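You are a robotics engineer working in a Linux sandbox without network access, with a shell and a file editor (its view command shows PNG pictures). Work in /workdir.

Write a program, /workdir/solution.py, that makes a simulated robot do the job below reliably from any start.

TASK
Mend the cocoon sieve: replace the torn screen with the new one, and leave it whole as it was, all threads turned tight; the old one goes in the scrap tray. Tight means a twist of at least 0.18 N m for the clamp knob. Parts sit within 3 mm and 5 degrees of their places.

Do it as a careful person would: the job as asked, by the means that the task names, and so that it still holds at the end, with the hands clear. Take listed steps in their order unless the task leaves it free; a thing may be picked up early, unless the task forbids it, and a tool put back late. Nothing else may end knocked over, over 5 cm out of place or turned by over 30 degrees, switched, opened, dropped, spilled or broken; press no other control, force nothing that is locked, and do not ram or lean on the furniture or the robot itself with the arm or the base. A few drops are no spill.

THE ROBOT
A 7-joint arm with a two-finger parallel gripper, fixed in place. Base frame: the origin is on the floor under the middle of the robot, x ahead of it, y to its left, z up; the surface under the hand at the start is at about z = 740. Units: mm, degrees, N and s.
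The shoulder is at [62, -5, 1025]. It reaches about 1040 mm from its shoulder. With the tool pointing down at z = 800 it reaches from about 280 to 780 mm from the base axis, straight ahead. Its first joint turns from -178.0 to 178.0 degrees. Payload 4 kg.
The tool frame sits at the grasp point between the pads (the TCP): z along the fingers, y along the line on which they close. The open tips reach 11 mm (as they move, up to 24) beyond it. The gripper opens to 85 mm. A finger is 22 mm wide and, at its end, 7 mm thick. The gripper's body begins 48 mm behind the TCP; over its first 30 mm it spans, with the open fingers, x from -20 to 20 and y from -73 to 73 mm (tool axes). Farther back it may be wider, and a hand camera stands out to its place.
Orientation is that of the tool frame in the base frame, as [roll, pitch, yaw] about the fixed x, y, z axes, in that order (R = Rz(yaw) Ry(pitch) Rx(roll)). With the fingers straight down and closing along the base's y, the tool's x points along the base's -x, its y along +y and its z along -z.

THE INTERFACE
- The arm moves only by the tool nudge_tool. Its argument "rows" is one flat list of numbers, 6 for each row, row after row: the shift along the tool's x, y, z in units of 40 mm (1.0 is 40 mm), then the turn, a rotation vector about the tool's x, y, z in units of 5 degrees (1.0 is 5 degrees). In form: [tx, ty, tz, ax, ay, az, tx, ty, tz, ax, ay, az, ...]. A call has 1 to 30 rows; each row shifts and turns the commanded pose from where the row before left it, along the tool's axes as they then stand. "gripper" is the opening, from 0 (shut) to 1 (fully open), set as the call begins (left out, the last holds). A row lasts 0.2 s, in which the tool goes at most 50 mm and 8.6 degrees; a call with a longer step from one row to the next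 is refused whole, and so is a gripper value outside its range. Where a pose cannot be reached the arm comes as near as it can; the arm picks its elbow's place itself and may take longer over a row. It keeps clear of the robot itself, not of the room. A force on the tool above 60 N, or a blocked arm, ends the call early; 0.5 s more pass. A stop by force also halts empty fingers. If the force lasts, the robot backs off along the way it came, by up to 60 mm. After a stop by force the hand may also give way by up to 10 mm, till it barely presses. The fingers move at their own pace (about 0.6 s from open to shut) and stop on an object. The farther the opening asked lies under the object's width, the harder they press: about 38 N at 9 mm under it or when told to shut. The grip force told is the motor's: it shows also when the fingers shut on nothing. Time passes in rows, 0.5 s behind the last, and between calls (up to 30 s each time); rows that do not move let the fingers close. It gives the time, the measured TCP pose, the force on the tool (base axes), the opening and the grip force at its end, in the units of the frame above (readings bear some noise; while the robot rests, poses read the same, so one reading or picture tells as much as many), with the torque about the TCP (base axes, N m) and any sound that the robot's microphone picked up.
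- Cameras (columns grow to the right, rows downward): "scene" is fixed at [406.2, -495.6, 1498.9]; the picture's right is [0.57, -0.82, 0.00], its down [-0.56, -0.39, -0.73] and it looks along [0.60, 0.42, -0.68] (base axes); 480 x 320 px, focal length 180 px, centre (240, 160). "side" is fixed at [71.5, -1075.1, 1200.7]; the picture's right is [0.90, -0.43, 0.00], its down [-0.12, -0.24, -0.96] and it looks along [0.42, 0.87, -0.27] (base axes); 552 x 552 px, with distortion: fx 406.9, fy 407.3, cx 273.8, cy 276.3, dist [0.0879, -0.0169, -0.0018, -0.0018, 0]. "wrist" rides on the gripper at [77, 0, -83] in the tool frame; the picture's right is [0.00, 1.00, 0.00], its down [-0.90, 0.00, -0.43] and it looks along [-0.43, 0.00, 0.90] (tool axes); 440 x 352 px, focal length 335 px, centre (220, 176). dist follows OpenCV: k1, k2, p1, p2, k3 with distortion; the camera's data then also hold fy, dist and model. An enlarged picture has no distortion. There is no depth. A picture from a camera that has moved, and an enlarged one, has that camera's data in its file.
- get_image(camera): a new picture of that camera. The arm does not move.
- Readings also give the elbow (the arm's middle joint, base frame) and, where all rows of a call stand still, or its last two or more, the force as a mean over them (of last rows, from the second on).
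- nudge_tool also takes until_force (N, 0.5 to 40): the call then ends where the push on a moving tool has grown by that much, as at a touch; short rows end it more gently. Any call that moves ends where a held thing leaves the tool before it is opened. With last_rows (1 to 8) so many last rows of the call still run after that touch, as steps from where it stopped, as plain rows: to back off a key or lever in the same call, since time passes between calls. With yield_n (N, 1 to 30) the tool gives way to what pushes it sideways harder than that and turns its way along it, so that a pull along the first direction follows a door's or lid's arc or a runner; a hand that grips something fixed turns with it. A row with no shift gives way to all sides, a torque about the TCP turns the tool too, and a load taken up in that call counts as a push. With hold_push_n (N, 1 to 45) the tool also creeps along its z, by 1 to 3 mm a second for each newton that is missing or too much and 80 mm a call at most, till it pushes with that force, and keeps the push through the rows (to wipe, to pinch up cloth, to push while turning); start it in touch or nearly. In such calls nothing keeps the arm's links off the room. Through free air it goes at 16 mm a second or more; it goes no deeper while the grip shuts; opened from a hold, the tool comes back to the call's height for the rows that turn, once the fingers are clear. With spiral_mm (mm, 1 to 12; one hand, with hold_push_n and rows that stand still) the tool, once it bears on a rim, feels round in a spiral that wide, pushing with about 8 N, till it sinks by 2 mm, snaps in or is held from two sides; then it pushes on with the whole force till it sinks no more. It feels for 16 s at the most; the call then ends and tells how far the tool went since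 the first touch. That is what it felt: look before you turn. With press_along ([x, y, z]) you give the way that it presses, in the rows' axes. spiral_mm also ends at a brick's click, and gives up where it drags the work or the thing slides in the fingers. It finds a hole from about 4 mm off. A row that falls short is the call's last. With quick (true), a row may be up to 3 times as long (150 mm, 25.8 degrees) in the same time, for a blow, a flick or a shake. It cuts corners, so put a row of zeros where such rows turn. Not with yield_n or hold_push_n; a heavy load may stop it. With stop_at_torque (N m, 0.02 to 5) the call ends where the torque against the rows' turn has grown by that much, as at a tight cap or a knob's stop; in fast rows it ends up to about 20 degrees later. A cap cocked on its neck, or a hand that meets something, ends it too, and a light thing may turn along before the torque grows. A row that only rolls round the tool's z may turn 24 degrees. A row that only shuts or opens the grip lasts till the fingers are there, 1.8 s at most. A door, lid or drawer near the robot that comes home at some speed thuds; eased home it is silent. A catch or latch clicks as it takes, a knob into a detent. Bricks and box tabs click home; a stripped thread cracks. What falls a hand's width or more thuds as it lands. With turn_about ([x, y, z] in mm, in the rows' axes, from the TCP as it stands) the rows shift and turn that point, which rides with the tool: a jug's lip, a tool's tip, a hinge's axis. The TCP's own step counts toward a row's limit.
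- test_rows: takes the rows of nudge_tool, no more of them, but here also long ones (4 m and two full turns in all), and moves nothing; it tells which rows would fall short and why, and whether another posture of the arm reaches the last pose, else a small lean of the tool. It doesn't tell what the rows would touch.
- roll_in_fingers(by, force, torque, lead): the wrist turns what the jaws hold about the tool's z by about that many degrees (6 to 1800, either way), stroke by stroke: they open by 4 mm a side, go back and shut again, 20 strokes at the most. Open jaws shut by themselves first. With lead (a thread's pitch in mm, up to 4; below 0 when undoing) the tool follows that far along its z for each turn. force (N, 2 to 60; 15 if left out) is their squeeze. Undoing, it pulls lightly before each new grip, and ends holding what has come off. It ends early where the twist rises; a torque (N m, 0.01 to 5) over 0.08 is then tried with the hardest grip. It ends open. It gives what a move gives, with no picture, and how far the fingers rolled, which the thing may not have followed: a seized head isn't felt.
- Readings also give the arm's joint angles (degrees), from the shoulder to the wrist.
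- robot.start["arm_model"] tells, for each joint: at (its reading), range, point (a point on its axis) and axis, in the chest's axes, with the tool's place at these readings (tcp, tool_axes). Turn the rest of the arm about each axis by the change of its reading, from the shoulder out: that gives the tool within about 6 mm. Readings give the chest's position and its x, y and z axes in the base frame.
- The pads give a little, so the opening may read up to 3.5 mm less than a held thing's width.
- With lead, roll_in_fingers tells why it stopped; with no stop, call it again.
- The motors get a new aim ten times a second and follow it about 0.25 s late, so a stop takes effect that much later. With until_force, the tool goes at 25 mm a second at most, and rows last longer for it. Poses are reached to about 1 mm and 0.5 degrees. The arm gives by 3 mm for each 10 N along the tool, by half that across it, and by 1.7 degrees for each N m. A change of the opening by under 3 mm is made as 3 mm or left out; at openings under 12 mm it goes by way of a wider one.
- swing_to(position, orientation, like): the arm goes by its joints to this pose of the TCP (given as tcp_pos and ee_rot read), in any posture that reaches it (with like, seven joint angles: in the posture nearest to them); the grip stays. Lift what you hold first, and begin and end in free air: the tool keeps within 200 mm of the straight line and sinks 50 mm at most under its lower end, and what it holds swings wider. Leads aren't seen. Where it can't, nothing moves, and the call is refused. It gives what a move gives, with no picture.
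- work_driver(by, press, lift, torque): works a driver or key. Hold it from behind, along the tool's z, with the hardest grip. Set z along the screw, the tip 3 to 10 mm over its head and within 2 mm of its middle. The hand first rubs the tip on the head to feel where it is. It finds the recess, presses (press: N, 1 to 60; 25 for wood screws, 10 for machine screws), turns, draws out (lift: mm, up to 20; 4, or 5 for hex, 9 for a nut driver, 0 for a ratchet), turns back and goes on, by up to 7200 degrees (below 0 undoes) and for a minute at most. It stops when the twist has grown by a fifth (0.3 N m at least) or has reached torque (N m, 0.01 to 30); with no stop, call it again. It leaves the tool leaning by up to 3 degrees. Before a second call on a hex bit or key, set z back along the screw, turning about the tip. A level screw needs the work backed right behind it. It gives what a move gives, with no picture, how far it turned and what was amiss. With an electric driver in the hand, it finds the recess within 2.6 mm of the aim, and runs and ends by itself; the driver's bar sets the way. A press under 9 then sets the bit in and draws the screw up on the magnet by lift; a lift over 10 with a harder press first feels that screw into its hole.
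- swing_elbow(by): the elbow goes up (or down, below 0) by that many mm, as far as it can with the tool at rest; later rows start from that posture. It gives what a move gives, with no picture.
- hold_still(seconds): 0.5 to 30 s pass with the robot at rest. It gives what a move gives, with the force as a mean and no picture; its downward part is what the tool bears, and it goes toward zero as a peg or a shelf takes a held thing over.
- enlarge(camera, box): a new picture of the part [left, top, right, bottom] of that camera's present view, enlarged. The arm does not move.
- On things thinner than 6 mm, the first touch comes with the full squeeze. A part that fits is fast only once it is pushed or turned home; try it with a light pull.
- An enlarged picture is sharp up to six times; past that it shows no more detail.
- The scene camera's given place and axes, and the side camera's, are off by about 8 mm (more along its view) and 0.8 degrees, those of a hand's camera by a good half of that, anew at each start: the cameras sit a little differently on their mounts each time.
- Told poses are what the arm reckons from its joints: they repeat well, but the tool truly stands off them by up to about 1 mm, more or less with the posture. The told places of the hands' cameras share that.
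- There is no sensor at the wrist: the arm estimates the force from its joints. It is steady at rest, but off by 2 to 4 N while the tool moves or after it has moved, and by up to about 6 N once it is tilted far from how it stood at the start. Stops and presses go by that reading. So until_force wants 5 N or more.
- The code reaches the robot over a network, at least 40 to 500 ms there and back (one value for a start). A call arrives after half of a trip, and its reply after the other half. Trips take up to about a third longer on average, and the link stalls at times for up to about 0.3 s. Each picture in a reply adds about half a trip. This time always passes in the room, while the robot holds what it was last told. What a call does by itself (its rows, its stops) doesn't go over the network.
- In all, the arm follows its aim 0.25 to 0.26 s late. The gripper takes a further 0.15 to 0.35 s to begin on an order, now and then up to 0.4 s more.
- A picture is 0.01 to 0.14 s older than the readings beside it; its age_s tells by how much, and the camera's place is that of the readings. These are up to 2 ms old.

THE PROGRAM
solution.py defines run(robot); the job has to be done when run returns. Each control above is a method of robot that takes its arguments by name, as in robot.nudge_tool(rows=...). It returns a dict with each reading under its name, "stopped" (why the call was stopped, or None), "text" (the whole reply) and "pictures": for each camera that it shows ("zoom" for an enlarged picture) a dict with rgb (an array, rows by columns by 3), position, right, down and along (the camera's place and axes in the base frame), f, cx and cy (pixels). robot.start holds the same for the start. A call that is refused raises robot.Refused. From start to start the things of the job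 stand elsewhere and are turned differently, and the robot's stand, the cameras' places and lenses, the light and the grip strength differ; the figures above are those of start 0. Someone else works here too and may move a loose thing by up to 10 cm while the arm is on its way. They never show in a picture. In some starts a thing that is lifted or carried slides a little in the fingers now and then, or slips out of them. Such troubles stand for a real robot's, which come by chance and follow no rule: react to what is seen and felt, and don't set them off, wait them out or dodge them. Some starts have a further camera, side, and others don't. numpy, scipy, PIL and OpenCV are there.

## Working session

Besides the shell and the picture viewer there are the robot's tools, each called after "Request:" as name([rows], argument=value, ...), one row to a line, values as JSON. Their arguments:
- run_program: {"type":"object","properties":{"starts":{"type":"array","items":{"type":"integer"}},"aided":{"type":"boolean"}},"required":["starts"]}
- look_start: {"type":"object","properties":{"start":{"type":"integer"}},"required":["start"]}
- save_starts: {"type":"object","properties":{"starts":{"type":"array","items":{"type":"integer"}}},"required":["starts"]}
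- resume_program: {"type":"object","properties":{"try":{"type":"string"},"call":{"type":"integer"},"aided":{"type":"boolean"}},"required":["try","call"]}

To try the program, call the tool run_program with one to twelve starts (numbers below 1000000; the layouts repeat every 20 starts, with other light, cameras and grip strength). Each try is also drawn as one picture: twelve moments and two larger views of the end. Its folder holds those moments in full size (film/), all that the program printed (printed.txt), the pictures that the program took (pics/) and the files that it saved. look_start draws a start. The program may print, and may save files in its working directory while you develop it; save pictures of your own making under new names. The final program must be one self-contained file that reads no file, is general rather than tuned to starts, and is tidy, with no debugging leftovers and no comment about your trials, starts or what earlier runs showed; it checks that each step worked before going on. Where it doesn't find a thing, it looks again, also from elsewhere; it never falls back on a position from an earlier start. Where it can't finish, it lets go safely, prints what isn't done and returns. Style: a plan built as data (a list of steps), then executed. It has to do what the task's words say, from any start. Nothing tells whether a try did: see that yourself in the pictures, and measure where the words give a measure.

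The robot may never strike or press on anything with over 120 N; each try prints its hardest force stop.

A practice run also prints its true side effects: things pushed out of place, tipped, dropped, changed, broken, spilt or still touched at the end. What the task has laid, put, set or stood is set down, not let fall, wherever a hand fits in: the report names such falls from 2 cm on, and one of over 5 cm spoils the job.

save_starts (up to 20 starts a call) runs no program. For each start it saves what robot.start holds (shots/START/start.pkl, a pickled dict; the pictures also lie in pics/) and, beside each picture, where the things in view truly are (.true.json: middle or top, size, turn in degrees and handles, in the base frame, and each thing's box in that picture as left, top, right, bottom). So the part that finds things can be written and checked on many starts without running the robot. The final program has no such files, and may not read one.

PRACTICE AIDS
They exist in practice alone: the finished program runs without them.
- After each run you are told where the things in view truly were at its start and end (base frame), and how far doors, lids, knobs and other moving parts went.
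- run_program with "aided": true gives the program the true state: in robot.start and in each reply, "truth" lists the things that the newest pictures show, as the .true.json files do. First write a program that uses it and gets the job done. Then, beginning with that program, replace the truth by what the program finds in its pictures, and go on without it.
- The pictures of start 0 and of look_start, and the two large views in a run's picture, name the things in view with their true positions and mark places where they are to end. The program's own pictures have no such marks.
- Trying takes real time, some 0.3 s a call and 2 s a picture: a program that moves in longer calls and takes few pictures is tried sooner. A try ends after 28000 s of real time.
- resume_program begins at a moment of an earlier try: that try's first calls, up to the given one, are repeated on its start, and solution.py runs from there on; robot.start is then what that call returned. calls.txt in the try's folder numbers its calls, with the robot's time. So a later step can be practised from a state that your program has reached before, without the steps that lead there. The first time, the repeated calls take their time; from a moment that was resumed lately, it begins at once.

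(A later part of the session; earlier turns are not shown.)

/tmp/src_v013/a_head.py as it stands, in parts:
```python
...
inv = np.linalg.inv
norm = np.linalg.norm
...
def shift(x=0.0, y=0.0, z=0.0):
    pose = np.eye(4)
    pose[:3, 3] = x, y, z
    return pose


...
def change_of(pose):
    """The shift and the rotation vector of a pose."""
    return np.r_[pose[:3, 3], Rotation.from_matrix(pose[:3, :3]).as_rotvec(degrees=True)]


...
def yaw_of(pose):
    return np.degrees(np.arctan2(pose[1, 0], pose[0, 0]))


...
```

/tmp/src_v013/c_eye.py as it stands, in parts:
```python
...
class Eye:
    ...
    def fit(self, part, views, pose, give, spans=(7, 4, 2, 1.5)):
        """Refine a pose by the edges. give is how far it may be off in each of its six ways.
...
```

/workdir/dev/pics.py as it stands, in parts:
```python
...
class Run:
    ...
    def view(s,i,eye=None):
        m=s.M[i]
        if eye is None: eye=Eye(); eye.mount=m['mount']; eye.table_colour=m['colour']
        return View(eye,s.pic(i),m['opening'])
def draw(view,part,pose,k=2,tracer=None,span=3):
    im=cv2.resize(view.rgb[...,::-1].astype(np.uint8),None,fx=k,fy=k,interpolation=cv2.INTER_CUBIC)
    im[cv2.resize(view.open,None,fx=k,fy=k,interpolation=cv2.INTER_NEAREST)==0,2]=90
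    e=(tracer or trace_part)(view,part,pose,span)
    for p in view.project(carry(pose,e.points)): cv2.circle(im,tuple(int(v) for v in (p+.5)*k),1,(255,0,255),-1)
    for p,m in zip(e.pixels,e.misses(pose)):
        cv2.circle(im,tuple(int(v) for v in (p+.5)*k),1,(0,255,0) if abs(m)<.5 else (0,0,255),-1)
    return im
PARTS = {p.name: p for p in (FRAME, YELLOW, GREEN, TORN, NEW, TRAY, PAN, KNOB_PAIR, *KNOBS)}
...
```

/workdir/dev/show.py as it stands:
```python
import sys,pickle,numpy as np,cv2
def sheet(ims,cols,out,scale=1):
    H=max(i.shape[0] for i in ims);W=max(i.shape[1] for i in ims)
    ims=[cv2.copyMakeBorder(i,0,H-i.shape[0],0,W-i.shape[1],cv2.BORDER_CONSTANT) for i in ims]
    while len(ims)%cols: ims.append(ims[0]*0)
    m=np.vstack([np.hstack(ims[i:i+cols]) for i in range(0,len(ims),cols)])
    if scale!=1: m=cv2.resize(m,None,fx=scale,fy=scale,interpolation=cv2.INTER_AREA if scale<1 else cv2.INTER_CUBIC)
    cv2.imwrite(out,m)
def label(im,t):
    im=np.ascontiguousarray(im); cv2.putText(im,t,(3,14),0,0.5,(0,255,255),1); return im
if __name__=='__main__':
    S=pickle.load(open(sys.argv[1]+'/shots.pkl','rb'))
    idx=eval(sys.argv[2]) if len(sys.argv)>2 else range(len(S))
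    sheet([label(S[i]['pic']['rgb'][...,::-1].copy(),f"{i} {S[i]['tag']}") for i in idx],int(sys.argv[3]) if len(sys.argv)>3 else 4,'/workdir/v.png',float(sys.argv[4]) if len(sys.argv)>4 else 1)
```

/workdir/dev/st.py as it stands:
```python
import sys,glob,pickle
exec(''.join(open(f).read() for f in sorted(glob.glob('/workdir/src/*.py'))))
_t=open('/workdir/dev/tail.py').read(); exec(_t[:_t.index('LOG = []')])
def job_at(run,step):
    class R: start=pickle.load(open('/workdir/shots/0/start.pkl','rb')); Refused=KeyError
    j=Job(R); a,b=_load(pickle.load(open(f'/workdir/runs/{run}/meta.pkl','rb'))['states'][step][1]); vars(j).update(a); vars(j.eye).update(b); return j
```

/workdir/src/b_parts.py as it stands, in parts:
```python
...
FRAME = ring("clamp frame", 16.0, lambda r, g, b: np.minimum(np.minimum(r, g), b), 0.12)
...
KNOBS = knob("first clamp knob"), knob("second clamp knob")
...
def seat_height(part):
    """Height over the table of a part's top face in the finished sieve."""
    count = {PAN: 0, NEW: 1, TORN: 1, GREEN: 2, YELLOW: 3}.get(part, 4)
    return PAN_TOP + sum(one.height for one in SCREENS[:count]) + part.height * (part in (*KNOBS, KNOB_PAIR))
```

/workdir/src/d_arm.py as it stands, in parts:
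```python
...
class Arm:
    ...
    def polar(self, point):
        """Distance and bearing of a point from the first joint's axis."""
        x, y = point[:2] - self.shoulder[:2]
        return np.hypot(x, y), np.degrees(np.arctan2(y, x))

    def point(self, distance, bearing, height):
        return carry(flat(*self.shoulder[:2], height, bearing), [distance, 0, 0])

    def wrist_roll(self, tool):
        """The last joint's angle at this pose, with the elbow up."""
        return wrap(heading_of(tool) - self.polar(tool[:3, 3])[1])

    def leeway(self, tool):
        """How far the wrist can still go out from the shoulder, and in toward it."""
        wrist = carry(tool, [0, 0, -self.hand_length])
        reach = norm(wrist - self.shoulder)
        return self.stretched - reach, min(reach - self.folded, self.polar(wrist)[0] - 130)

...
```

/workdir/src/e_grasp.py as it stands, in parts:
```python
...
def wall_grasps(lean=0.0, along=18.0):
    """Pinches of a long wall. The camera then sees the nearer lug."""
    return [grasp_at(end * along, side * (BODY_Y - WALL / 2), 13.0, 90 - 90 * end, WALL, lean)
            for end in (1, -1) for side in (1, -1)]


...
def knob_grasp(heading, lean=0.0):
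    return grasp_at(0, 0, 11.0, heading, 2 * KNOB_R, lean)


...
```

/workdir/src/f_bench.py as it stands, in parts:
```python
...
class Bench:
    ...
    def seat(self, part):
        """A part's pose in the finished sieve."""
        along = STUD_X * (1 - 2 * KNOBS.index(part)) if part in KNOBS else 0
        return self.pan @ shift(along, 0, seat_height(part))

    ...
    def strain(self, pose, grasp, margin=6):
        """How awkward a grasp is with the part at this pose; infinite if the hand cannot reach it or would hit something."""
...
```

```bash
cd /workdir && sed -n 396,410p runs/019_start76/log.txt | cut -c1-330; echo; sed -n 464,490p runs/019_start79/log.txt | cut -c1-300
```

```text
#259 t941.3 travel<slip_on<put_on  {'n': 5, 'sum': [-3.8, -123.9, 15.1, 0.1, 0.0, -0.5]} [652.1, -81.5, 928.8] [179.9, 0.1, -14.4] F [-0.6, -0.1, 0.9] M [0.07, -0.07, 0.08] w 7.9 J [-9, 45, -2, 61, 2, 74, -7]  
      err [ 0.17  0.21 -0.22] [-0.08  0.09 -0.11]
#260 pic66 look<check_hold<slip_on<put_on  TRUTH green screen 622.0 -127.0 904.0 166.0 2
      fit green screen [ 622.15 -126.03  917.69] yaw -14.42 tilt [-0.04 -0.  ] q 0.82
      check_hold slid [-0.14  0.26 -0.33 -0.   -0.08 -0.13]
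#261 t948.0 slip_on<put_on  {'until_force': 15, 'n': 30, 'sum': [-1.5, 0.3, 19.2, 0.0, 0.0, -0.1]} [650.1, -82.3, 910.8] [179.7, -0.2, -14.6] F [2.6, 2.0, 3.4] M [-0.34, 0.12, -0.13] w 7.9 J [-9, 45, -2, 64, 2, 71, -8]  
#262 t954.6 slip_on<put_on  {'until_force': 15, 'n': 30, 'sum': [-0.0, -0.3, 11.1, 0.0, 0.0, 0.0]} [650.8, -81.2, 904.2] [179.2, -0.8, -14.7] F [-2.4, 3.6, 10.6] M [-0.7, -0.18, -0.19] w 8.6 J [-8, 45, -2, 65, 2, 69, -8]  
#263 t960.8 slip_on<put_on  {'until_force': 15, 'n': 28, 'sum': [1.6, 1.7, 3.5, 0.0, 0.0, 0.0]} [650.9, -81.0, 901.1] [179.3, -0.5, -14.8] F [-5.5, 5.5, 11.6] M [-0.43, -0.29, -0.17] w 9.4 J [-8, 46, -2, 65, 2, 69, -8]  
      err [-0.97  2.06  6.11] [-0.82 -0.38 -0.66]
!!!! TROUBLE the arm fell short of its goal
#264 t961.5 free_hand  {'gripper': 0, 'n': 1, 'sum': [0.0, 0.0, 0.0, 0.0, 0.0, 0.0]} [650.9, -81.0, 901.1] [179.4, -0.5, -14.8] F [-5.3, 5.4, 11.4] M [-0.41, -0.27, -0.17] w 9.4 J [-8, 46, -2, 65, 2, 69, -8]  
#265 t963.9 free_hand  {'until_force': 15, 'n': 9, 'sum': [0.4, 0.5, -44.0, 0.0, 0.0, 0.0]} [651.5, -84.6, 939.0] [179.9, 0.1, -14.4] F [-0.9, 0.4, -0.5] M [-0.06, -0.19, -0.06] w 7.9 J [-9, 44, -2, 60, 1, 76, -7]  
!!!! TROUBLE the arm fell short of its goal
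#266 t964.7 free_hand  {'gripper': 0, 'n': 1, 'sum': [0.0, 0.0, 0.0, 0.0, 0.0, 0.0]} [651.5, -84.6, 938.8] [179.9, 0.2, -14.4] F [-0.9, 0.4, -0.6] M [-0.07, -0.18, -0.05] w 7.9 J [-9, 44, -2, 60, 1, 76, -7]  
#267 t965.6 free_hand  {'until_force': 15, 'n': 2, 'sum': [0.0, 0.0, -6.3, 0.0, 0.0, 0.0]} [651.8, -84.5, 945.3] [179.9, 0.1, -14.4] F [-0.2, 1.5, 0.1] M [-0.06, 0.14, -0.06] w 7.9 J [-9, 44, -2, 59, 1, 77, -7]  

==== step 14 after call 295 put_on ['clamp frame']
#296 t1072.7 travel<look_over<take<pick_up  {'gripper': 24, 'n': 9, 'sum': [-45.3, 171.8, 93.5, 0.1, -0.1, 1.5]} [447.1, -217.8, 836.4] [-179.7, 0.0, 45.3] F [1.1, 0.4, -0.3] M [-0.11, -0.07, 0.1] w 24.0 J [-31, 34, -2, 104, 1, 43, 74]  
#297 pic75 look<locate<look_over<take  
      spot clamp frame [ 534.35 -203.65  756.  ] yaw 48.00 tilt [0. 0.] s 0.40
      fit clamp frame [ 534.85 -204.48  756.12] yaw 46.34 tilt [-0. -0.] q 1.00
#298 t1074.8 close_on<take<pick_up<put_on  {'n': 5, 'sum': [88.7, 1.9, 49.6, -0.2, 0.0, -1.1]} [511.1, -155.8, 787.1] [-179.9, 0.2, 46.2] F [0.5, -0.7, -0.1] M [0.0, -0.12, 0.05] w 24.0 J [-20, 42, -1, 99, 2, 39, 64]  
#299 t1076.9 close_on<take<pick_up<put_on  {'until_force': 6.0, 'n': 7, 'sum': [-0.8, -0.2, 20.1, -0.1, 0.2, -0.1]} [509.8, -156.3, 766.5] [-179.9, 0.1, 46.2] F [0.9, 0.9, -0.4] M [-0.24, 0.14, 0.09] w 24.0 J [-20, 44, -1, 100, 2, 36, 64]  
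#300 t1078.2 close_on<take<pick_up<put_on  {'gripper': 0, 'n': 1, 'sum': [0.0, 0.0, 0.0, 0.0, 0.0, 0.0]} [509.8, -156.3, 766.7] [-179.9, 0.1, 46.2] F [1.0, 0.6, -0.2] M [-0.19, 0.14, 0.05] w 8.0 J [-20, 44, -1, 100, 2, 36, 64]  
#301 t1080.1 lift<pick_up<put_on  {'until_force': 8, 'n': 6, 'sum': [-0.1, -0.1, -30.0, 0.0, 0.0, 0.0]} [509.8, -156.4, 797.4] [-179.9, 0.0, 46.2] F [1.1, -1.4, -2.3] M [0.22, 0.15, -0.18] w 8.0 J [-20, 40, -2, 99, 2, 41, 64]  
#302 t1082.0 travel<put_on  {'n': 6, 'sum': [55.1, -50.0, -147.5, -0.1, 0.0, -0.3]} [510.6, -81.8, 944.7] [179.5, 0.1, 46.6] F [-0.1, 1.3, -1.8] M [-0.29, -0.23, -0.08] w 8.0 J [-13, 26, -4, 93, 2, 61, 55]  
#303 pic76 look<check_hold<put_on  TRUTH clamp frame 536.0 -129.0 926.0 -133.0 0
      fit clamp frame [ 535.95 -129.6   934.81] yaw 46.63 tilt [-0.43 -0.03] q 0.96
      check_hold slid [ 0.96  0.17  0.4  -0.   -0.    0.03]
#304 pic77 look<locate<put_on  
      spot yellow screen [442.72 -49.63 850.  ] yaw 46.54 tilt [0. 0.] s 0.41
      fit yellow screen [442.42 -48.37 850.19] yaw 46.57 tilt [0. 0.] q 0.97
#305 t1084.5 travel<slip_on<put_on  {'n': 5, 'sum': [-5.0, -123.9, 21.7, 0.4, 0.0, 0.1]} [417.2, -0.5, 923.0] [-180.0, -0.1, 46.6] F [0.5, 0.0, -1.4] M [0.0, -0.05, -0.02] w 8.0 J [-6, 16, -6, 113, 2, 51, 44]  
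      err [-0.04  0.54  0.56] [ 0.07 -0.07  0.06]
#306 pic78 look<check_hold<slip_on<put_on  TRUTH clamp frame 442.0 -48.0 904.0 -133.0 0
      fit clamp frame [444.59 -46.38 911.74] yaw 46.44 tilt [-0.03 -0.05] q 0.65
!!!! TROUBLE the clamp frame has slid in the fingers
#307 t1085.7 free_hand  {'gripper': 0, 'n': 1, 'sum': [0.0, 0.0, 0.0, 0.0, 0.0, 0.0]} [417.2, -0.5, 922.6] [-180.0, -0.1, 46.6] F [0.8, 0.0, -1.5] M [-0.03, -0.03, 0.01] w 8.0 J [-6, 16, -6, 113, 2, 51, 44]  
#308 t1087.4 free_hand  {'until_force': 15, 'n': 5, 'sum': [0.0, 0.0, -22.4, 0.0, 0.0, 0.0]} [417.3, -0.7, 945.6] [179.9, -0.1, 46.6] F [-0.2, 1.2, -2.6] M [-0.11, -0.07, -0.26] w 8.0 J [-6, 14, -7, 111, 2, 55, 45]  
#309 t1091.1 travel<set_down<park<free_hand  {'n': 10, 'sum': [153.8, -151.7, 134.2, 0.1, -0.1, 0.0]} [412.7, 216.3, 811.2] [-179.9, -0.2, 46.5] F [-0.6, 0.7, -3.0] M [-0.03, -0.22, 0.07] w 8.0 J [24, 34, -10, 111, 10, 36, 6]  
#310 t1093.6 set_down<park<free_hand  {'until_force': 6.0, 'n': 9, 'sum': [-0.8, 0.8, 41.8, -0.1, -0.2, -0.1]} [413.3, 215.2, 769.4] [-179.9, -0.1, 46.5] F [0.1, 1.2, 0.1] M [-0.18, -0.02, 0.07] w 8.0 J [25, 39, -9, 112, 11, 29, 5]  
#311 t1095.4 set_down<park<free_hand  {'until_force': 5, 'n': 5, 'sum': [-0.3, -0.4, 4.5, -0.1, -0.1, -0.1]} [412.8, 214.7, 766.9] [180.0, 0.1, 46.5] F [-0.2, -0.6, 1.5] M [-0.03, -0.2, -0.12] w 8.0 J [25, 39, -8, 112, 11, 29, 5]  
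#312 t1096.7 let_go<set_down<park<free_hand  {'gripper': 24, 'n': 1, 'sum': [0.0, 0.0, 0.0, 0.0, 0.0, 0.0]} [412.6, 214.6, 764.8] [180.0, 0.1, 46.5] F [0.7, 1.7, -0.7] M [-0.18, 0.01, 0.08] w 24.0 J [25, 40, -8, 113, 11, 29, 5]  
```

```bash
cd /workdir && sed -n 588,618p runs/019_start79/log.txt | cut -c1-420; echo; sed -n 419,437p runs/019_start64/log.txt | cut -c1-260
```

```text
==== step 16 after call 377 screw_on ['second clamp knob']
#378 t1415.8 travel<look_over<take<pick_up  {'gripper': 44, 'n': 12, 'sum': [-267.0, 153.5, 110.7, 0.3, -0.1, 62.3]} [378.1, -255.1, 838.2] [-179.9, 0.2, 0.1] F [1.4, 0.7, -0.4] M [-0.16, 0.3, 0.01] w 44.4 J [-32, 30, 10, 111, -7, 40, 46]  
#379 pic98 look<locate<look_over<take  TRUTH new screen 452.0 -51.0 795.0 -141.0 0
      spot second clamp knob [ 378.2 -252.8  755. ] yaw 0.00 tilt [0. 0.] s 0.94
      fit second clamp knob [ 377.86 -253.65  755.12] yaw 0.00 tilt [0. 0.] q 1.00
#380 t1417.5 close_on<take<pick_up<set_on_stud  {'n': 3, 'sum': [0.1, -2.2, 50.7, 0.0, 0.2, 0.1]} [378.6, -253.8, 786.7] [-179.9, 0.2, 0.2] F [1.4, 1.2, 1.1] M [-0.26, 0.22, 0.08] w 44.4 J [-32, 36, 9, 113, -10, 32, 48]  
#381 t1419.5 close_on<take<pick_up<set_on_stud  {'until_force': 6.0, 'n': 7, 'sum': [-0.7, -0.1, 19.4, -0.1, 0.2, 0.2]} [378.0, -253.6, 767.4] [179.8, -0.2, 0.1] F [-0.5, -1.0, 0.6] M [0.22, -0.17, 0.1] w 44.4 J [-33, 38, 8, 115, -11, 28, 49]  
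#382 t1420.9 close_on<take<pick_up<set_on_stud  {'gripper': 0, 'n': 1, 'sum': [0.0, 0.0, 0.0, 0.0, 0.0, 0.0]} [378.1, -253.7, 767.7] [179.7, -0.3, -0.3] F [-0.4, -0.7, 0.0] M [0.14, -0.12, -0.04] w 28.0 J [-33, 38, 8, 115, -11, 28, 49]  
#383 t1422.8 lift<pick_up<set_on_stud<screw_on  {'until_force': 8, 'n': 6, 'sum': [0.2, 0.2, -30.0, 0.0, 0.0, 0.0]} [378.1, -253.4, 798.3] [179.7, -0.3, -0.3] F [0.4, -0.3, 0.7] M [0.15, 0.02, -0.07] w 28.0 J [-32, 34, 9, 114, -10, 32, 48]  
#384 t1426.2 travel<set_on_stud<screw_on  {'n': 10, 'sum': [114.0, -176.6, -182.9, 0.4, -0.2, -40.3]} [436.2, -54.9, 980.1] [-180.0, -0.1, 40.1] F [1.8, 0.3, -1.3] M [-0.01, 0.11, 0.08] w 28.0 J [-10, 14, -2, 103, 1, 63, 48]  
#385 pic99 look<locate<set_on_stud<screw_on  TRUTH new screen 452.0 -50.0 796.0 -141.0 0; green screen 452.0 -50.0 818.0 -141.0 1; clamp knob 525.0 9.0 873.0 164.0 0; clamp knob 436.0 -55.0 960.0 -146.0 2
      spot clamp frame [440.75 -57.95 866.  ] yaw 37.61 tilt [0. 0.] s 0.33
      fit clamp frame [440.57 -59.04 866.64] yaw 38.85 tilt [-0.  0.] q 0.88
#386 t1428.9 travel<set_on_stud<screw_on  {'n': 4, 'sum': [-91.9, 4.2, 59.8, 0.0, -0.1, 0.9]} [368.1, -115.7, 921.0] [180.0, 0.0, 39.5] F [-0.5, 0.0, -1.5] M [-0.01, -0.25, -0.05] w 28.0 J [-20, 12, 1, 118, 0, 49, 61]  
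#387 pic100 look<check_hold<set_on_stud<screw_on  TRUTH clamp knob 525.0 9.0 873.0 167.0 0; clamp knob 368.0 -116.0 901.0 -147.0 2
      fit second clamp knob [ 367.83 -116.14  908.51] yaw 39.47 tilt [0.04 0.01] q 0.77
      check_hold slid [-0.38  0.14 -0.31 -0.   -0.    0.  ]
#388 t1433.2 set_on_stud<screw_on  {'until_force': 6.0, 'n': 16, 'sum': [-0.5, 1.2, 22.5, 0.0, 0.0, 0.3]} [368.8, -117.2, 900.9] [180.0, -0.1, 39.0] F [-0.3, 0.6, 3.7] M [0.09, 0.06, 0.02] w 28.0 J [-20, 15, 1, 120, -1, 45, 61]  
#389 t1458.8 wind<screw_on roll_in_fingers {'by': 720, 'lead': 1.0, 'force': 20, 'torque': 0.3} [376.2, -114.2, 899.0] [-179.8, -0.4, -80.9] F [1.3, 0.1, -1.3] M [-0.07, 0.09, -0.07] w 5.6 J [21, 20, 53, 121, -21, 48, -37] STOP the grip shut on nothing ['heard: thud, thud, thud', 'fingers rolled: 300.0', 'strokes: 2', 'stopped: the grip shut on nothing']
#390 t1460.1 let_go<screw_on  {'gripper': 44, 'n': 1, 'sum': [0.0, 0.0, 0.0, 0.0, 0.0, 0.0]} [376.2, -114.2, 899.0] [-179.8, -0.4, -80.9] F [1.1, 0.3, -1.3] M [-0.06, 0.13, -0.08] w 44.0 J [21, 20, 53, 121, -21, 48, -37]  
#391 t1461.2 let_go<screw_on  {'n': 2, 'sum': [0.2, -0.1, -30.0, 0.0, 0.0, 0.0]} [375.4, -114.2, 928.9] [-179.7, -0.4, -80.9] F [0.8, 0.9, -0.4] M [-0.2, 0.03, -0.14] w 44.0 J [24, 16, 55, 118, -17, 53, -41]  
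#392 t1463.7 travel<gauge<screw_on  {'gripper': 44, 'n': 9, 'sum': [5.1, 5.7, -18.3, -0.5, -0.2, 59.9]} [368.8, -117.6, 947.4] [179.9, -0.4, -141.0] F [0.7, 0.0, 0.4] M [0.11, -0.04, -0.06] w 44.0 J [36, 20, 74, 117, -22, 60, -93]  
#393 pic101 look<gauge<screw_on  TRUTH sieve pan 450.0 -53.0 809.0 -143.0 0; new screen 450.0 -54.0 796.0 -143.0 1; green screen 451.0 -53.0 818.0 -143.0 1; yellow screen 451.0 -53.0 840.0 -143.0 1; clamp frame 449.0 -53.0 859.0 -143.0 1; clamp knob 524.0 3.0 873.0 178.0 0; clamp knob 442.0 -443.0 7.0 -123.0 0
#394 t1469.4 travel<gauge<screw_on  {'gripper': 44, 'n': 23, 'sum': [-0.9, -0.0, 0.2, 0.8, -0.4, -180.1]} [367.7, -116.5, 947.0] [-179.8, -0.2, 39.4] F [-0.9, 0.2, 0.2] M [0.02, -0.28, -0.13] w 44.0 J [7, 11, 34, 116, -8, 55, 69]  
#395 pic102 look<gauge<screw_on  TRUTH clamp knob 524.0 3.0 873.0 -179.0 0
      spot second clamp knob [ 380.34 -105.17  884.  ] yaw 38.85 tilt [0. 0.] s 0.11
      fit second clamp knob [ 380.34 -105.17  884.  ] yaw 38.85 tilt [0. 0.] q 0.00
      fit second clamp knob [ 364.92 -117.17  874.37] yaw 38.85 tilt [0. 0.] q 0.13
!!!! TROUBLE the second clamp knob is not where it should be
#396 t1471.4 survey  {'n': 4, 'sum': [0.4, -0.4, -123.1, 0.0, 0.0, 0.0]} [367.3, -116.6, 1070.2] [-179.9, -0.3, 39.3] F [2.6, 1.0, -0.3] M [-0.21, 0.33, -0.18] w 44.0 J [9, 2, 32, 100, -2, 78, 62]  
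#397 t1476.2 survey swing_to {'position': [462.1192182445751, -152.51590303829656, 1220.0], 'orientation': [180, -17, -20.74583322379648], 'like': [-20.74583322379648, 5, 0, 72, 0, 86, 0]} [461.6, -152.6, 1220.5] [179.9, -17.0, -20.8] F [0.7, -0.5, -2.1] M [0.03, 0.1, 0.03] w 44.0 J [-16, 4, 5, 72, 0, 86, 1]  

==== step 15 after call 262 screw_on ['first clamp knob']
#263 t988.4 travel<look_over<take<pick_up  {'gripper': 44, 'n': 13, 'sum': [327.6, 107.6, 110.1, -0.2, -0.2, 50.7]} [703.2, -71.1, 837.9] [179.6, 0.1, -60.0] F [-0.3, 0.7, 0.8] M [-0.4, 0.12, 0.0] w 44.1 J [0, 57, 16, 53, -14, 72, -46]  
#264 pic65 look<locate<look_over<take  
      spot first clamp knob [702.2 -73.8 755.1] yaw 180.00 tilt [0. 0.] s 0.94
      fit first clamp knob [702.1  -73.13 755.22] yaw -180.00 tilt [-0. -0.] q 1.00
#265 t989.7 close_on<take<pick_up<set_on_stud  {'n': 2, 'sum': [1.4, 0.1, 49.2, 0.4, 0.1, 0.0]} [702.2, -72.6, 787.4] [-179.7, 0.1, -60.0] F [-0.4, 1.0, -0.9] M [-0.32, 0.02, 0.0] w 44.1 J [-1, 60, 15, 57, -15, 64, -45]  
#266 t991.8 close_on<take<pick_up<set_on_stud  {'until_force': 6.0, 'n': 7, 'sum': [0.4, 0.4, 20.0, -0.3, 0.1, 0.0]} [702.0, -73.0, 767.7] [179.8, -0.2, -60.0] F [0.5, 0.1, 1.4] M [-0.3, 0.16, 0.0] w 44.1 J [0, 62, 15, 57, -15, 63, -46]  
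#267 t993.5 close_on<take<pick_up<set_on_stud  {'gripper': 0, 'n': 1, 'sum': [0.0, 0.0, 0.0, 0.0, 0.0, 0.0]} [702.1, -73.1, 767.7] [179.8, -0.3, -60.0] F [0.5, 0.2, 1.3] M [-0.29, 0.15, 0.0] w 27.6 J [0, 62, 15, 57, -15, 63, -46]  
#268 t995.4 lift<pick_up<set_on_stud<screw_on  {'until_force': 8, 'n': 6, 'sum': [0.2, 0.1, -30.0, 0.0, 0.0, 0.0]} [702.8, -73.2, 797.8] [179.8, -0.3, -60.0] F [-2.5, 0.4, -2.6] M [-0.22, -0.13, -0.07] w 27.6 J [0, 60, 15, 56, -14, 66, -46]  
#269 t1000.2 travel<set_on_stud<screw_on  {'n': 21, 'sum': [-133.4, -170.6, -184.0, 0.5, -0.1, -131.2]} [549.7, 121.3, 982.0] [-179.8, -0.3, 71.3] F [0.6, 0.1, -1.8] M [-0.11, 0.15, -0.19] w 26.7 J [4, 30, -15, 79, 8, 72, 52]  
#270 pic66 look<locate<set_on_stud<screw_on  TRUTH clamp knob 550.0 122.0 965.0 -94.0 1
      spot clamp frame [553.31 130.42 866.1 ] yaw -9.23 tilt [0. 0.] s 0.79
      fit clamp frame [552.53 130.68 865.98] yaw -9.15 tilt [0. 0.] q 0.98
#271 t1002.0 travel<set_on_stud<screw_on  {'n': 4, 'sum': [25.4, 91.4, 61.6, -0.2, -0.4, 0.1]} [644.5, 116.5, 920.1] [179.9, 0.3, 71.3] F [-1.2, 0.2, -1.9] M [-0.13, 0.01, 0.02] w 26.7 J [5, 46, -13, 62, 10, 73, 54]  
#272 pic67 look<check_hold<set_on_stud<screw_on  TRUTH clamp knob 645.0 116.0 902.0 -94.0 2
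      fit first clamp knob [644.85 114.34 907.01] yaw -48.69 tilt [-0.14 -0.28] q 0.19
!!!! TROUBLE the first clamp knob has slid in the fingers
#273 t1003.1 free_hand  {'gripper': 0, 'n': 1, 'sum': [0.0, 0.0, 0.0, 0.0, 0.0, 0.0]} [644.2, 116.5, 920.1] [179.9, 0.3, 71.3] F [-1.1, 0.3, -2.0] M [-0.21, 0.0, 0.0] w 26.7 J [5, 46, -13, 62, 10, 73, 54]  
#274 t1004.8 free_hand  {'until_force': 15, 'n': 5, 'sum': [-0.1, 0.0, -25.0, 0.0, 0.0, 0.0]} [644.3, 116.2, 945.1] [179.9, 0.2, 71.4] F [-1.3, 1.3, -1.9] M [-0.29, -0.13, -0.06] w 26.7 J [5, 44, -13, 60, 10, 77, 54]  
```

```bash
cd /workdir && python3 dev/pics.py 2 1.6 019_start79:99,100 019_start79:78 019_start64:67; grep -h -E "^#[0-9]+ t[0-9.]+ set_on_stud" runs/019_start*/log.txt runs/017_start*/log.txt | cut -c1-250
```

```text
#310 t1067.3 set_on_stud<screw_on  {'until_force': 6.0, 'n': 16, 'sum': [0.8, -0.4, 22.6, -0.1, 0.0, 0.0]} [644.6, 116.6, 904.5] [-179.8, 0.1, 71.2] F [-1.4, 3.0, 0.3] M [-0.35, 0.12, -0.03] w 27.9 J [9, 46, -4, 64, 3, 71, 58] STOP stopped in row 14:
#311 t1068.9 set_on_stud<screw_on  {'hold_push_n': 8, 'n': 5, 'sum': [0.0, 0.0, 0.0, 0.0, 0.0, 0.0]} [644.1, 117.0, 898.4] [-179.7, 0.1, 71.3] F [-6.2, 1.1, 4.4] M [-0.28, -0.07, -0.18] w 27.9 J [9, 46, -4, 64, 3, 70, 58]  
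#335 t1284.6 set_on_stud<screw_on  {'until_force': 6.0, 'n': 15, 'sum': [-0.3, 0.6, 21.0, 0.3, 0.1, -0.3]} [460.7, 146.1, 899.6] [-179.7, 0.0, 80.3] F [0.0, 2.1, 1.0] M [-0.06, 0.22, 0.14] w 27.9 J [6, 27, -20, 102, 11, 53, 50]  
#370 t1207.8 set_on_stud<screw_on  {'until_force': 6.0, 'n': 16, 'sum': [-0.6, -0.5, 22.6, 0.1, 0.0, 0.4]} [584.8, -72.0, 898.2] [179.9, -0.2, 52.1] F [2.3, 1.4, 2.9] M [-0.17, -0.01, 0.44] w 28.1 J [-10, 37, -3, 82, 2, 61, 59]  
#394 t1432.5 set_on_stud<screw_on  {'until_force': 6.0, 'n': 16, 'sum': [0.0, 0.0, 22.7, -0.1, -0.3, 0.0]} [406.7, -30.6, 898.4] [-179.9, 0.0, 55.0] F [2.2, 0.2, 1.3] M [-0.01, 0.03, 0.38] w 27.2 J [-14, 18, -11, 117, 5, 46, 55]  
#275 t1006.7 set_on_stud<screw_on  {'until_force': 6.0, 'n': 16, 'sum': [-1.3, -0.1, 22.6, -0.2, 0.0, -0.2]} [408.6, 113.8, 899.2] [179.9, -0.2, 78.2] F [1.2, 3.8, -1.0] M [0.16, 0.26, 0.11] w 27.5 J [32, 19, 18, 115, -8, 47, 69]  
#299 t1233.5 set_on_stud<screw_on  {'until_force': 6.0, 'n': 15, 'sum': [-0.3, -0.7, 22.1, -0.1, -0.1, -0.1]} [264.2, -1.1, 899.6] [179.7, 0.0, 59.1] F [0.0, 0.8, 0.4] M [0.1, 0.19, -0.03] w 27.3 J [39, -2, 39, 140, 2, 41, 58] STOP stopped in row 15:
#275 t985.5 set_on_stud<screw_on  {'until_force': 6.0, 'n': 16, 'sum': [-1.0, -0.2, 22.8, 0.2, 0.0, 0.0]} [701.3, -196.8, 899.0] [-180.0, -0.1, 43.0] F [4.3, 0.9, 2.7] M [0.04, 0.42, 0.05] w 27.3 J [-25, 61, -27, 38, 24, 85, 51]  
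#299 t1213.4 set_on_stud<screw_on  {'until_force': 6.0, 'n': 15, 'sum': [0.2, -0.5, 22.2, 0.0, 0.1, 0.2]} [517.1, -178.5, 898.9] [-180.0, -0.2, 38.8] F [2.3, -0.3, 2.1] M [0.11, 0.36, 0.03] w 26.9 J [-26, 33, -6, 90, 4, 57, 57] STOP stopped in row 15
#363 t1198.6 set_on_stud<screw_on  {'until_force': 6.0, 'n': 17, 'sum': [-0.1, 1.0, 24.0, -0.1, -0.5, 0.3]} [507.0, 20.0, 904.6] [-179.8, 0.0, 62.8] F [-0.6, 2.3, -0.7] M [-0.23, -0.14, -0.09] w 27.2 J [5, 27, 3, 99, -2, 54, 62] STOP stopped in row 1
#364 t1200.3 set_on_stud<screw_on  {'hold_push_n': 8, 'n': 5, 'sum': [0.0, 0.0, 0.0, 0.0, 0.0, 0.0]} [507.1, 20.0, 897.8] [-179.9, -0.2, 62.5] F [-0.4, 2.8, 8.9] M [-0.03, 0.29, 0.11] w 27.2 J [4, 28, 3, 99, -2, 53, 62]  
#388 t1433.2 set_on_stud<screw_on  {'until_force': 6.0, 'n': 16, 'sum': [-0.5, 1.2, 22.5, 0.0, 0.0, 0.3]} [368.8, -117.2, 900.9] [180.0, -0.1, 39.0] F [-0.3, 0.6, 3.7] M [0.09, 0.06, 0.02] w 28.0 J [-20, 15, 1, 120, -1, 45, 61]  
#270 t963.7 set_on_stud<screw_on  {'until_force': 6.0, 'n': 15, 'sum': [-0.3, -0.5, 21.6, 0.0, 0.0, 0.1]} [717.1, -155.1, 897.8] [180.0, -0.1, 46.7] F [2.5, -1.7, 0.0] M [0.04, -0.22, 0.05] w 27.3 J [-18, 60, -18, 36, 15, 85, 54]  
#291 t1193.2 set_on_stud<screw_on  {'until_force': 6.0, 'n': 15, 'sum': [0.2, 0.8, 21.9, 0.2, 0.2, 0.0]} [531.3, -135.6, 904.9] [-179.6, 0.0, 43.9] F [-0.1, 0.6, -0.5] M [-0.02, 0.18, 0.13] w 28.1 J [-21, 33, -8, 89, 5, 59, 56] STOP stopped in row 15
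#292 t1197.4 set_on_stud<screw_on  {'hold_push_n': 8, 'spiral_mm': 4, 'n': 5, 'sum': [0.0, 0.0, 0.0, 0.0, 0.0, 0.0]} [532.7, -136.7, 898.2] [-179.9, -0.2, 43.8] F [0.1, -0.3, 0.9] M [0.06, -0.05, 0.14] w 28.1 J [-22, 33, -8, 90, 5, 57, 56] STOP stopp
#232 t909.6 set_on_stud<screw_on  {'until_force': 6.0, 'n': 16, 'sum': [-1.2, -0.4, 22.6, 0.0, 0.1, 0.2]} [631.2, -250.4, 898.0] [179.9, -0.4, 36.1] F [1.7, -2.6, 2.7] M [0.16, 0.19, -0.08] w 26.7 J [-34, 52, -25, 56, 20, 75, 49]  
#253 t1142.9 set_on_stud<screw_on  {'until_force': 6.0, 'n': 15, 'sum': [0.3, -0.1, 21.8, -0.1, -0.2, 0.1]} [457.4, -295.7, 904.9] [179.8, 0.1, 23.4] F [-0.3, 0.8, 0.9] M [0.04, -0.07, -0.18] w 27.3 J [-41, 33, -7, 89, 4, 58, 56] STOP stopped in row 
#254 t1160.7 set_on_stud<screw_on  {'hold_push_n': 8, 'spiral_mm': 4, 'n': 5, 'sum': [0.0, 0.0, 0.0, 0.0, 0.0, 0.0]} [452.1, -291.7, 897.7] [178.9, -0.1, 20.0] F [2.7, -8.8, 6.3] M [-0.07, 0.07, -0.17] w 27.3 J [-40, 32, -6, 92, 4, 55, 53]  ['the too
#265 t1032.1 set_on_stud<screw_on  {'until_force': 6.0, 'n': 15, 'sum': [0.1, 0.3, 22.3, 0.0, -0.1, 0.3]} [654.4, 67.8, 904.1] [180.0, -0.1, 66.2] F [-3.4, 0.0, 2.5] M [-0.08, -0.7, -0.05] w 27.3 J [-2, 48, -19, 63, 15, 72, 51] STOP stopped in row 14
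#266 t1034.9 set_on_stud<screw_on  {'hold_push_n': 8, 'spiral_mm': 4, 'n': 5, 'sum': [0.0, 0.0, 0.0, 0.0, 0.0, 0.0]} [654.3, 67.3, 897.9] [-179.8, 0.1, 66.3] F [-2.1, 0.4, 3.0] M [-0.18, -0.62, -0.01] w 27.3 J [-2, 48, -19, 63, 15, 71, 51] STOP stopp
#287 t1270.7 set_on_stud<screw_on  {'until_force': 6.0, 'n': 14, 'sum': [0.5, 0.2, 20.7, 0.2, 0.2, 0.0]} [473.0, 38.0, 899.2] [-179.9, -0.3, 65.1] F [-3.1, 0.3, 1.4] M [0.04, -0.66, 0.11] w 28.1 J [-4, 25, -13, 105, 6, 51, 54] STOP stopped in row 14:
```

View /workdir/v.png

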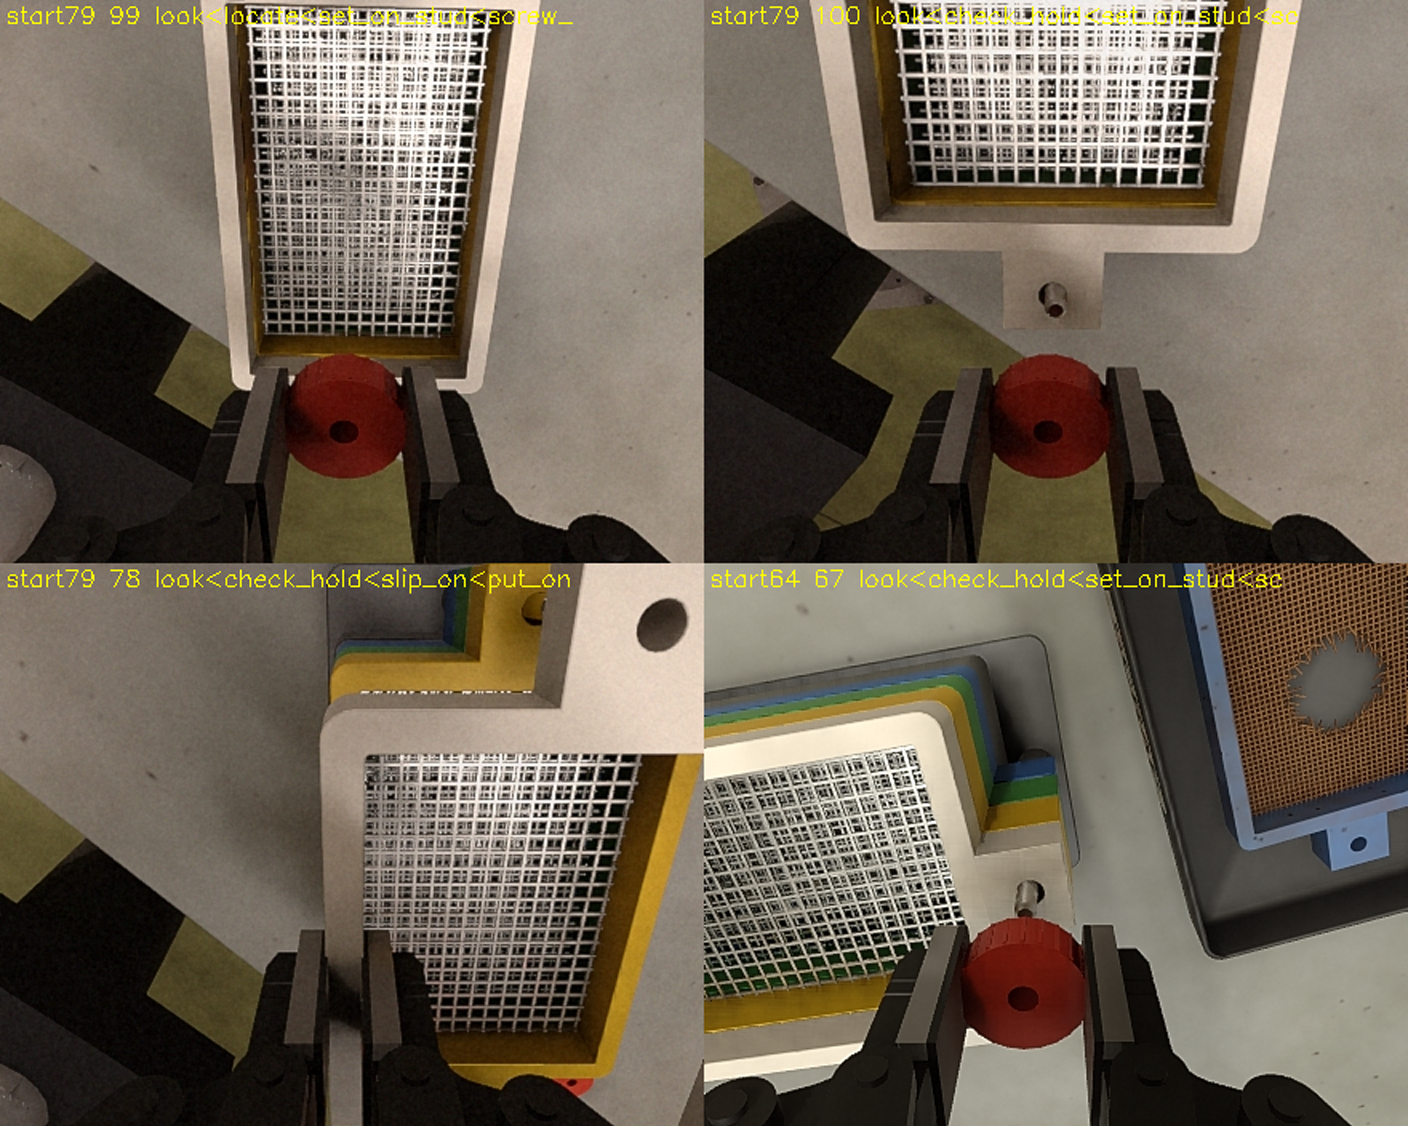

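```bash
cd /workdir && cat dev/edit.py dev/pics.py dev/offs.py | head -70; cat > /tmp/t1.py <<'E'
exec(open('/workdir/dev/st.py').read())
j=job_at('019_start71',3)
inward = j.arm.point(-1, j.arm.polar(j.pan[:3, 3])[1], 0) - j.arm.point(0, 0, 0)
print(j.pan[:3,3],yaw_of(j.pan))
shifts = [shift(*length * inward) for length in range(0, 500, 5)]
spare = np.array([min(j.arm.leeway(one @ j.seat(knob) @ knob_grasp(0).tool)[0] for knob in KNOBS) for one in shifts])
goal=shifts[np.argmax(spare > 40)] @ j.pan; print(goal[:3,3])
for g in wall_grasps(): print(j.strain(j.seat(FRAME),g), j.strain(goal@shift(0,0,seat_height(FRAME)),g), j.arm.leeway(j.seat(FRAME)@g.tool), j.arm.wrist_roll(j.seat(FRAME)@g.tool))
E
python3 /tmp/t1.py
```

```text
def sub(path,a,b):
    s=open(path).read(); assert a in s,(path,a); open(path,'w').write(s.replace(a,b))
def between(path,a,b,new):
    s=open(path).read(); i=s.index(a); j=s.index(b,i) if b else len(s); open(path,'w').write(s[:i]+new+s[j:])
H,P,C,A,G,B,J=['/workdir/src/'+f+'.py' for f in 'a_head b_parts c_eye d_arm e_grasp f_bench g_job'.split()]
import sys,glob,json,pickle,numpy as np,cv2,time
sys.path.insert(0,'/workdir/dev')
from show import sheet,label
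exec(''.join(open(f).read() for f in sorted(glob.glob('/workdir/src/*.py'))))
np.set_printoptions(precision=2,suppress=True,linewidth=200)
class Run:
    def __init__(s,run):
        s.M=pickle.load(open(f'/workdir/runs/{run}/meta.pkl','rb'))['meta']
        f=sorted(glob.glob(f'/workdir/runs/{run}/pics/*.png'),key=lambda x:int(x.split('/')[-1].split('_')[0]))
        s.files=f[-len(s.M):] if s.M else []
    def bgr(s,i): return cv2.imread(s.files[i])
    def pic(s,i):
        d=json.load(open(s.files[i][:-4]+'.json')); d['rgb']=s.bgr(i)[...,::-1]; return d
    def view(s,i,eye=None):
        m=s.M[i]
        if eye is None: eye=Eye(); eye.mount=m['mount']; eye.table_colour=m['colour']
        return View(eye,s.pic(i),m['opening'])
def draw(view,part,pose,k=2,tracer=None,span=3):
    im=cv2.resize(view.rgb[...,::-1].astype(np.uint8),None,fx=k,fy=k,interpolation=cv2.INTER_CUBIC)
    im[cv2.resize(view.open,None,fx=k,fy=k,interpolation=cv2.INTER_NEAREST)==0,2]=90
    e=(tracer or trace_part)(view,part,pose,span)
    for p in view.project(carry(pose,e.points)): cv2.circle(im,tuple(int(v) for v in (p+.5)*k),1,(255,0,255),-1)
    for p,m in zip(e.pixels,e.misses(pose)):
        cv2.circle(im,tuple(int(v) for v in (p+.5)*k),1,(0,255,0) if abs(m)<.5 else (0,0,255),-1)
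    return im
PARTS = {p.name: p for p in (FRAME, YELLOW, GREEN, TORN, NEW, TRAY, PAN, KNOB_PAIR, *KNOBS)}
if __name__=='__main__':
    ims=[]
    for a in sys.argv[3:]:
        r,idx=a.split(':');R=Run(r)
        ims+=[label(R.bgr(i),f"{r[4:]} {i} {R.M[i]['tag'][:30]}") for i in eval('['+idx+']')]
    sheet(ims,int(sys.argv[1]),'/workdir/v.png',float(sys.argv[2]))
import glob,re,sys,numpy as np
for run in sorted(glob.glob(f'/workdir/runs/{sys.argv[1]}*')):
    L=open(run+'/log.txt').read().split('\n'); out=[]; ref=None
    for i,l in enumerate(L):
        if 'look<locate<put_on' in l:
            m=re.search(r'fit (\w+) \w+ \[ *(\S+) +(\S+) +\S+ *\] yaw (\S+)',L[i+2]); x,y,a=map(float,m.groups()[1:]); a=np.radians((a+90)%180-90)
            s=np.array([[x+93*np.cos(a),y+93*np.sin(a)],[x-93*np.cos(a),y-93*np.sin(a)]])
            if ref is None: ref=s
            d=(s-ref)@np.array([[np.cos(a),-np.sin(a)],[np.sin(a),np.cos(a)]])
            out.append(f'{m[1][0]}({d[:,0].mean():.1f};{d[0,1]:.1f},{d[1,1]:.1f})')
        if 'sticks' in l: out[-1]+='JAM'
    print(run[-11:],' '.join(out))
[ 690.28 -297.    740.  ] -3.4329167477931892
[ 586.25 -247.99  740.  ]
69.86922477425753 inf (np.float64(20.130775225742468), np.float64(471.9133263881423)) 17.34082870957235
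inf 0.0 (np.float64(-15.853176598301388), np.float64(507.89727821218617)) 24.968914071760878
124.31259049679292 inf (np.float64(53.47642842244795), np.float64(438.5676731914368)) -161.73089309316464
126.22755171385734 inf (np.float64(15.822620841533194), np.float64(476.2214807723516)) -153.78892723453123
```

```bash
cd /workdir && cat > /tmp/t2.py <<'E'
import sys; sys.argv=sys.argv[:1]
exec(open('/workdir/dev/pics.py').read().replace("__name__=='__main__'","False"))
import os
for run in sorted(os.listdir('runs')):
    if run[:3] not in ('017','019'): continue
    R=Run(run)
    for i,m in enumerate(R.M):
        if 'check_hold' not in m['tag']: continue
        part=PARTS[m['held']]; v=R.view(i); ih=m['in_hand'].copy()
        if part in KNOBS: ih[:3,:3]=inv(knob_grasp(0).tool)[:3,:3]
        give=np.array([4, 0.3, 0.1, 0, 0, 0] if part in KNOBS else [4, 0.5, 3, 0.02, 0.1, 0.3])
        out=[]
        for spans in ((16,8,4,2,1.5),(4,2,1.5)):
            p,q=v.eye.fit(part,[v],v.tool@ih,give,spans); out.append((change_of(inv(v.tool@ih)@p),q))
        d=norm(out[0][0][:3]-out[1][0][:3])
        if d>.3 or min(o[1] for o in out)<.7 or norm(out[0][0][:3])>1.5:
            print(run,i,part.name[:6],m['tag'][16:28],*[f'{o[0][:3]} q{o[1]:.2f}' for o in out])
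E
python3 /tmp/t2.py
```

```text
017_start71 45 new sc put_on [-0.32 -0.31  0.55] q0.58 [-0.33 -0.31  0.55] q0.58
017_start71 47 new sc slip_on<put_ [ 0.06 -0.14 -0.29] q0.57 [ 0.05 -0.16 -0.26] q0.58
017_start73 66 first  set_on_stud< [0.07 0.03 0.05] q0.54 [0.07 0.02 0.05] q0.54
017_start73 78 first  set_on_stud< [-0.11 -0.01  0.05] q0.45 [-0.11 -0.    0.05] q0.50
017_start73 90 first  set_on_stud< [ 1.05 -0.06  0.05] q0.55 [ 1.05 -0.06  0.05] q0.51
017_start73 102 first  set_on_stud< [-0.12 -0.03  0.05] q0.54 [-0.11 -0.04  0.05] q0.54
019_start64 67 first  set_on_stud< [-1.62  0.2   0.03] q0.44 [-1.63  0.19  0.03] q0.44
019_start64 84 second set_on_stud< [0.12 0.13 0.06] q0.57 [0.12 0.14 0.06] q0.57
019_start73 67 first  set_on_stud< [ 0.35 -0.12  0.06] q0.55 [ 0.36 -0.12  0.06] q0.55
019_start79 78 clamp  slip_on<put_ [ 2.94 -0.07 -0.47] q0.65 [-0.09  0.01 -0.41] q0.96
```

```bash
cd /workdir && cat > /tmp/t3.py <<'E'
import sys; sys.argv=sys.argv[:1]
exec(open('/workdir/dev/pics.py').read().replace("__name__=='__main__'","False"))
ims=[]
for run,i in (('019_start64',67),('019_start64',84),('017_start73',90),('017_start71',45)):
    R=Run(run); m=R.M[i]
    part=PARTS[m['held']]; v=R.view(i); ih=m['in_hand'].copy()
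    if part in KNOBS: ih[:3,:3]=inv(knob_grasp(0).tool)[:3,:3]
    give=np.array([4, 0.3, 0.1, 0, 0, 0] if part in KNOBS else [4, 0.5, 3, 0.02, 0.1, 0.3])
    p,q=v.eye.fit(part,[v],v.tool@ih,give,(4,2,1.5))
    if part in KNOBS: ims.append(draw(v,part,p,k=5)[5*190:5*330,5*135:5*310])
    else: ims.append(cv2.resize(draw(v,part,p,k=2),(875,700)))
sheet(ims,2,'/workdir/v.png',0.8)
E
python3 /tmp/t3.py
```

```text
(no output)
```

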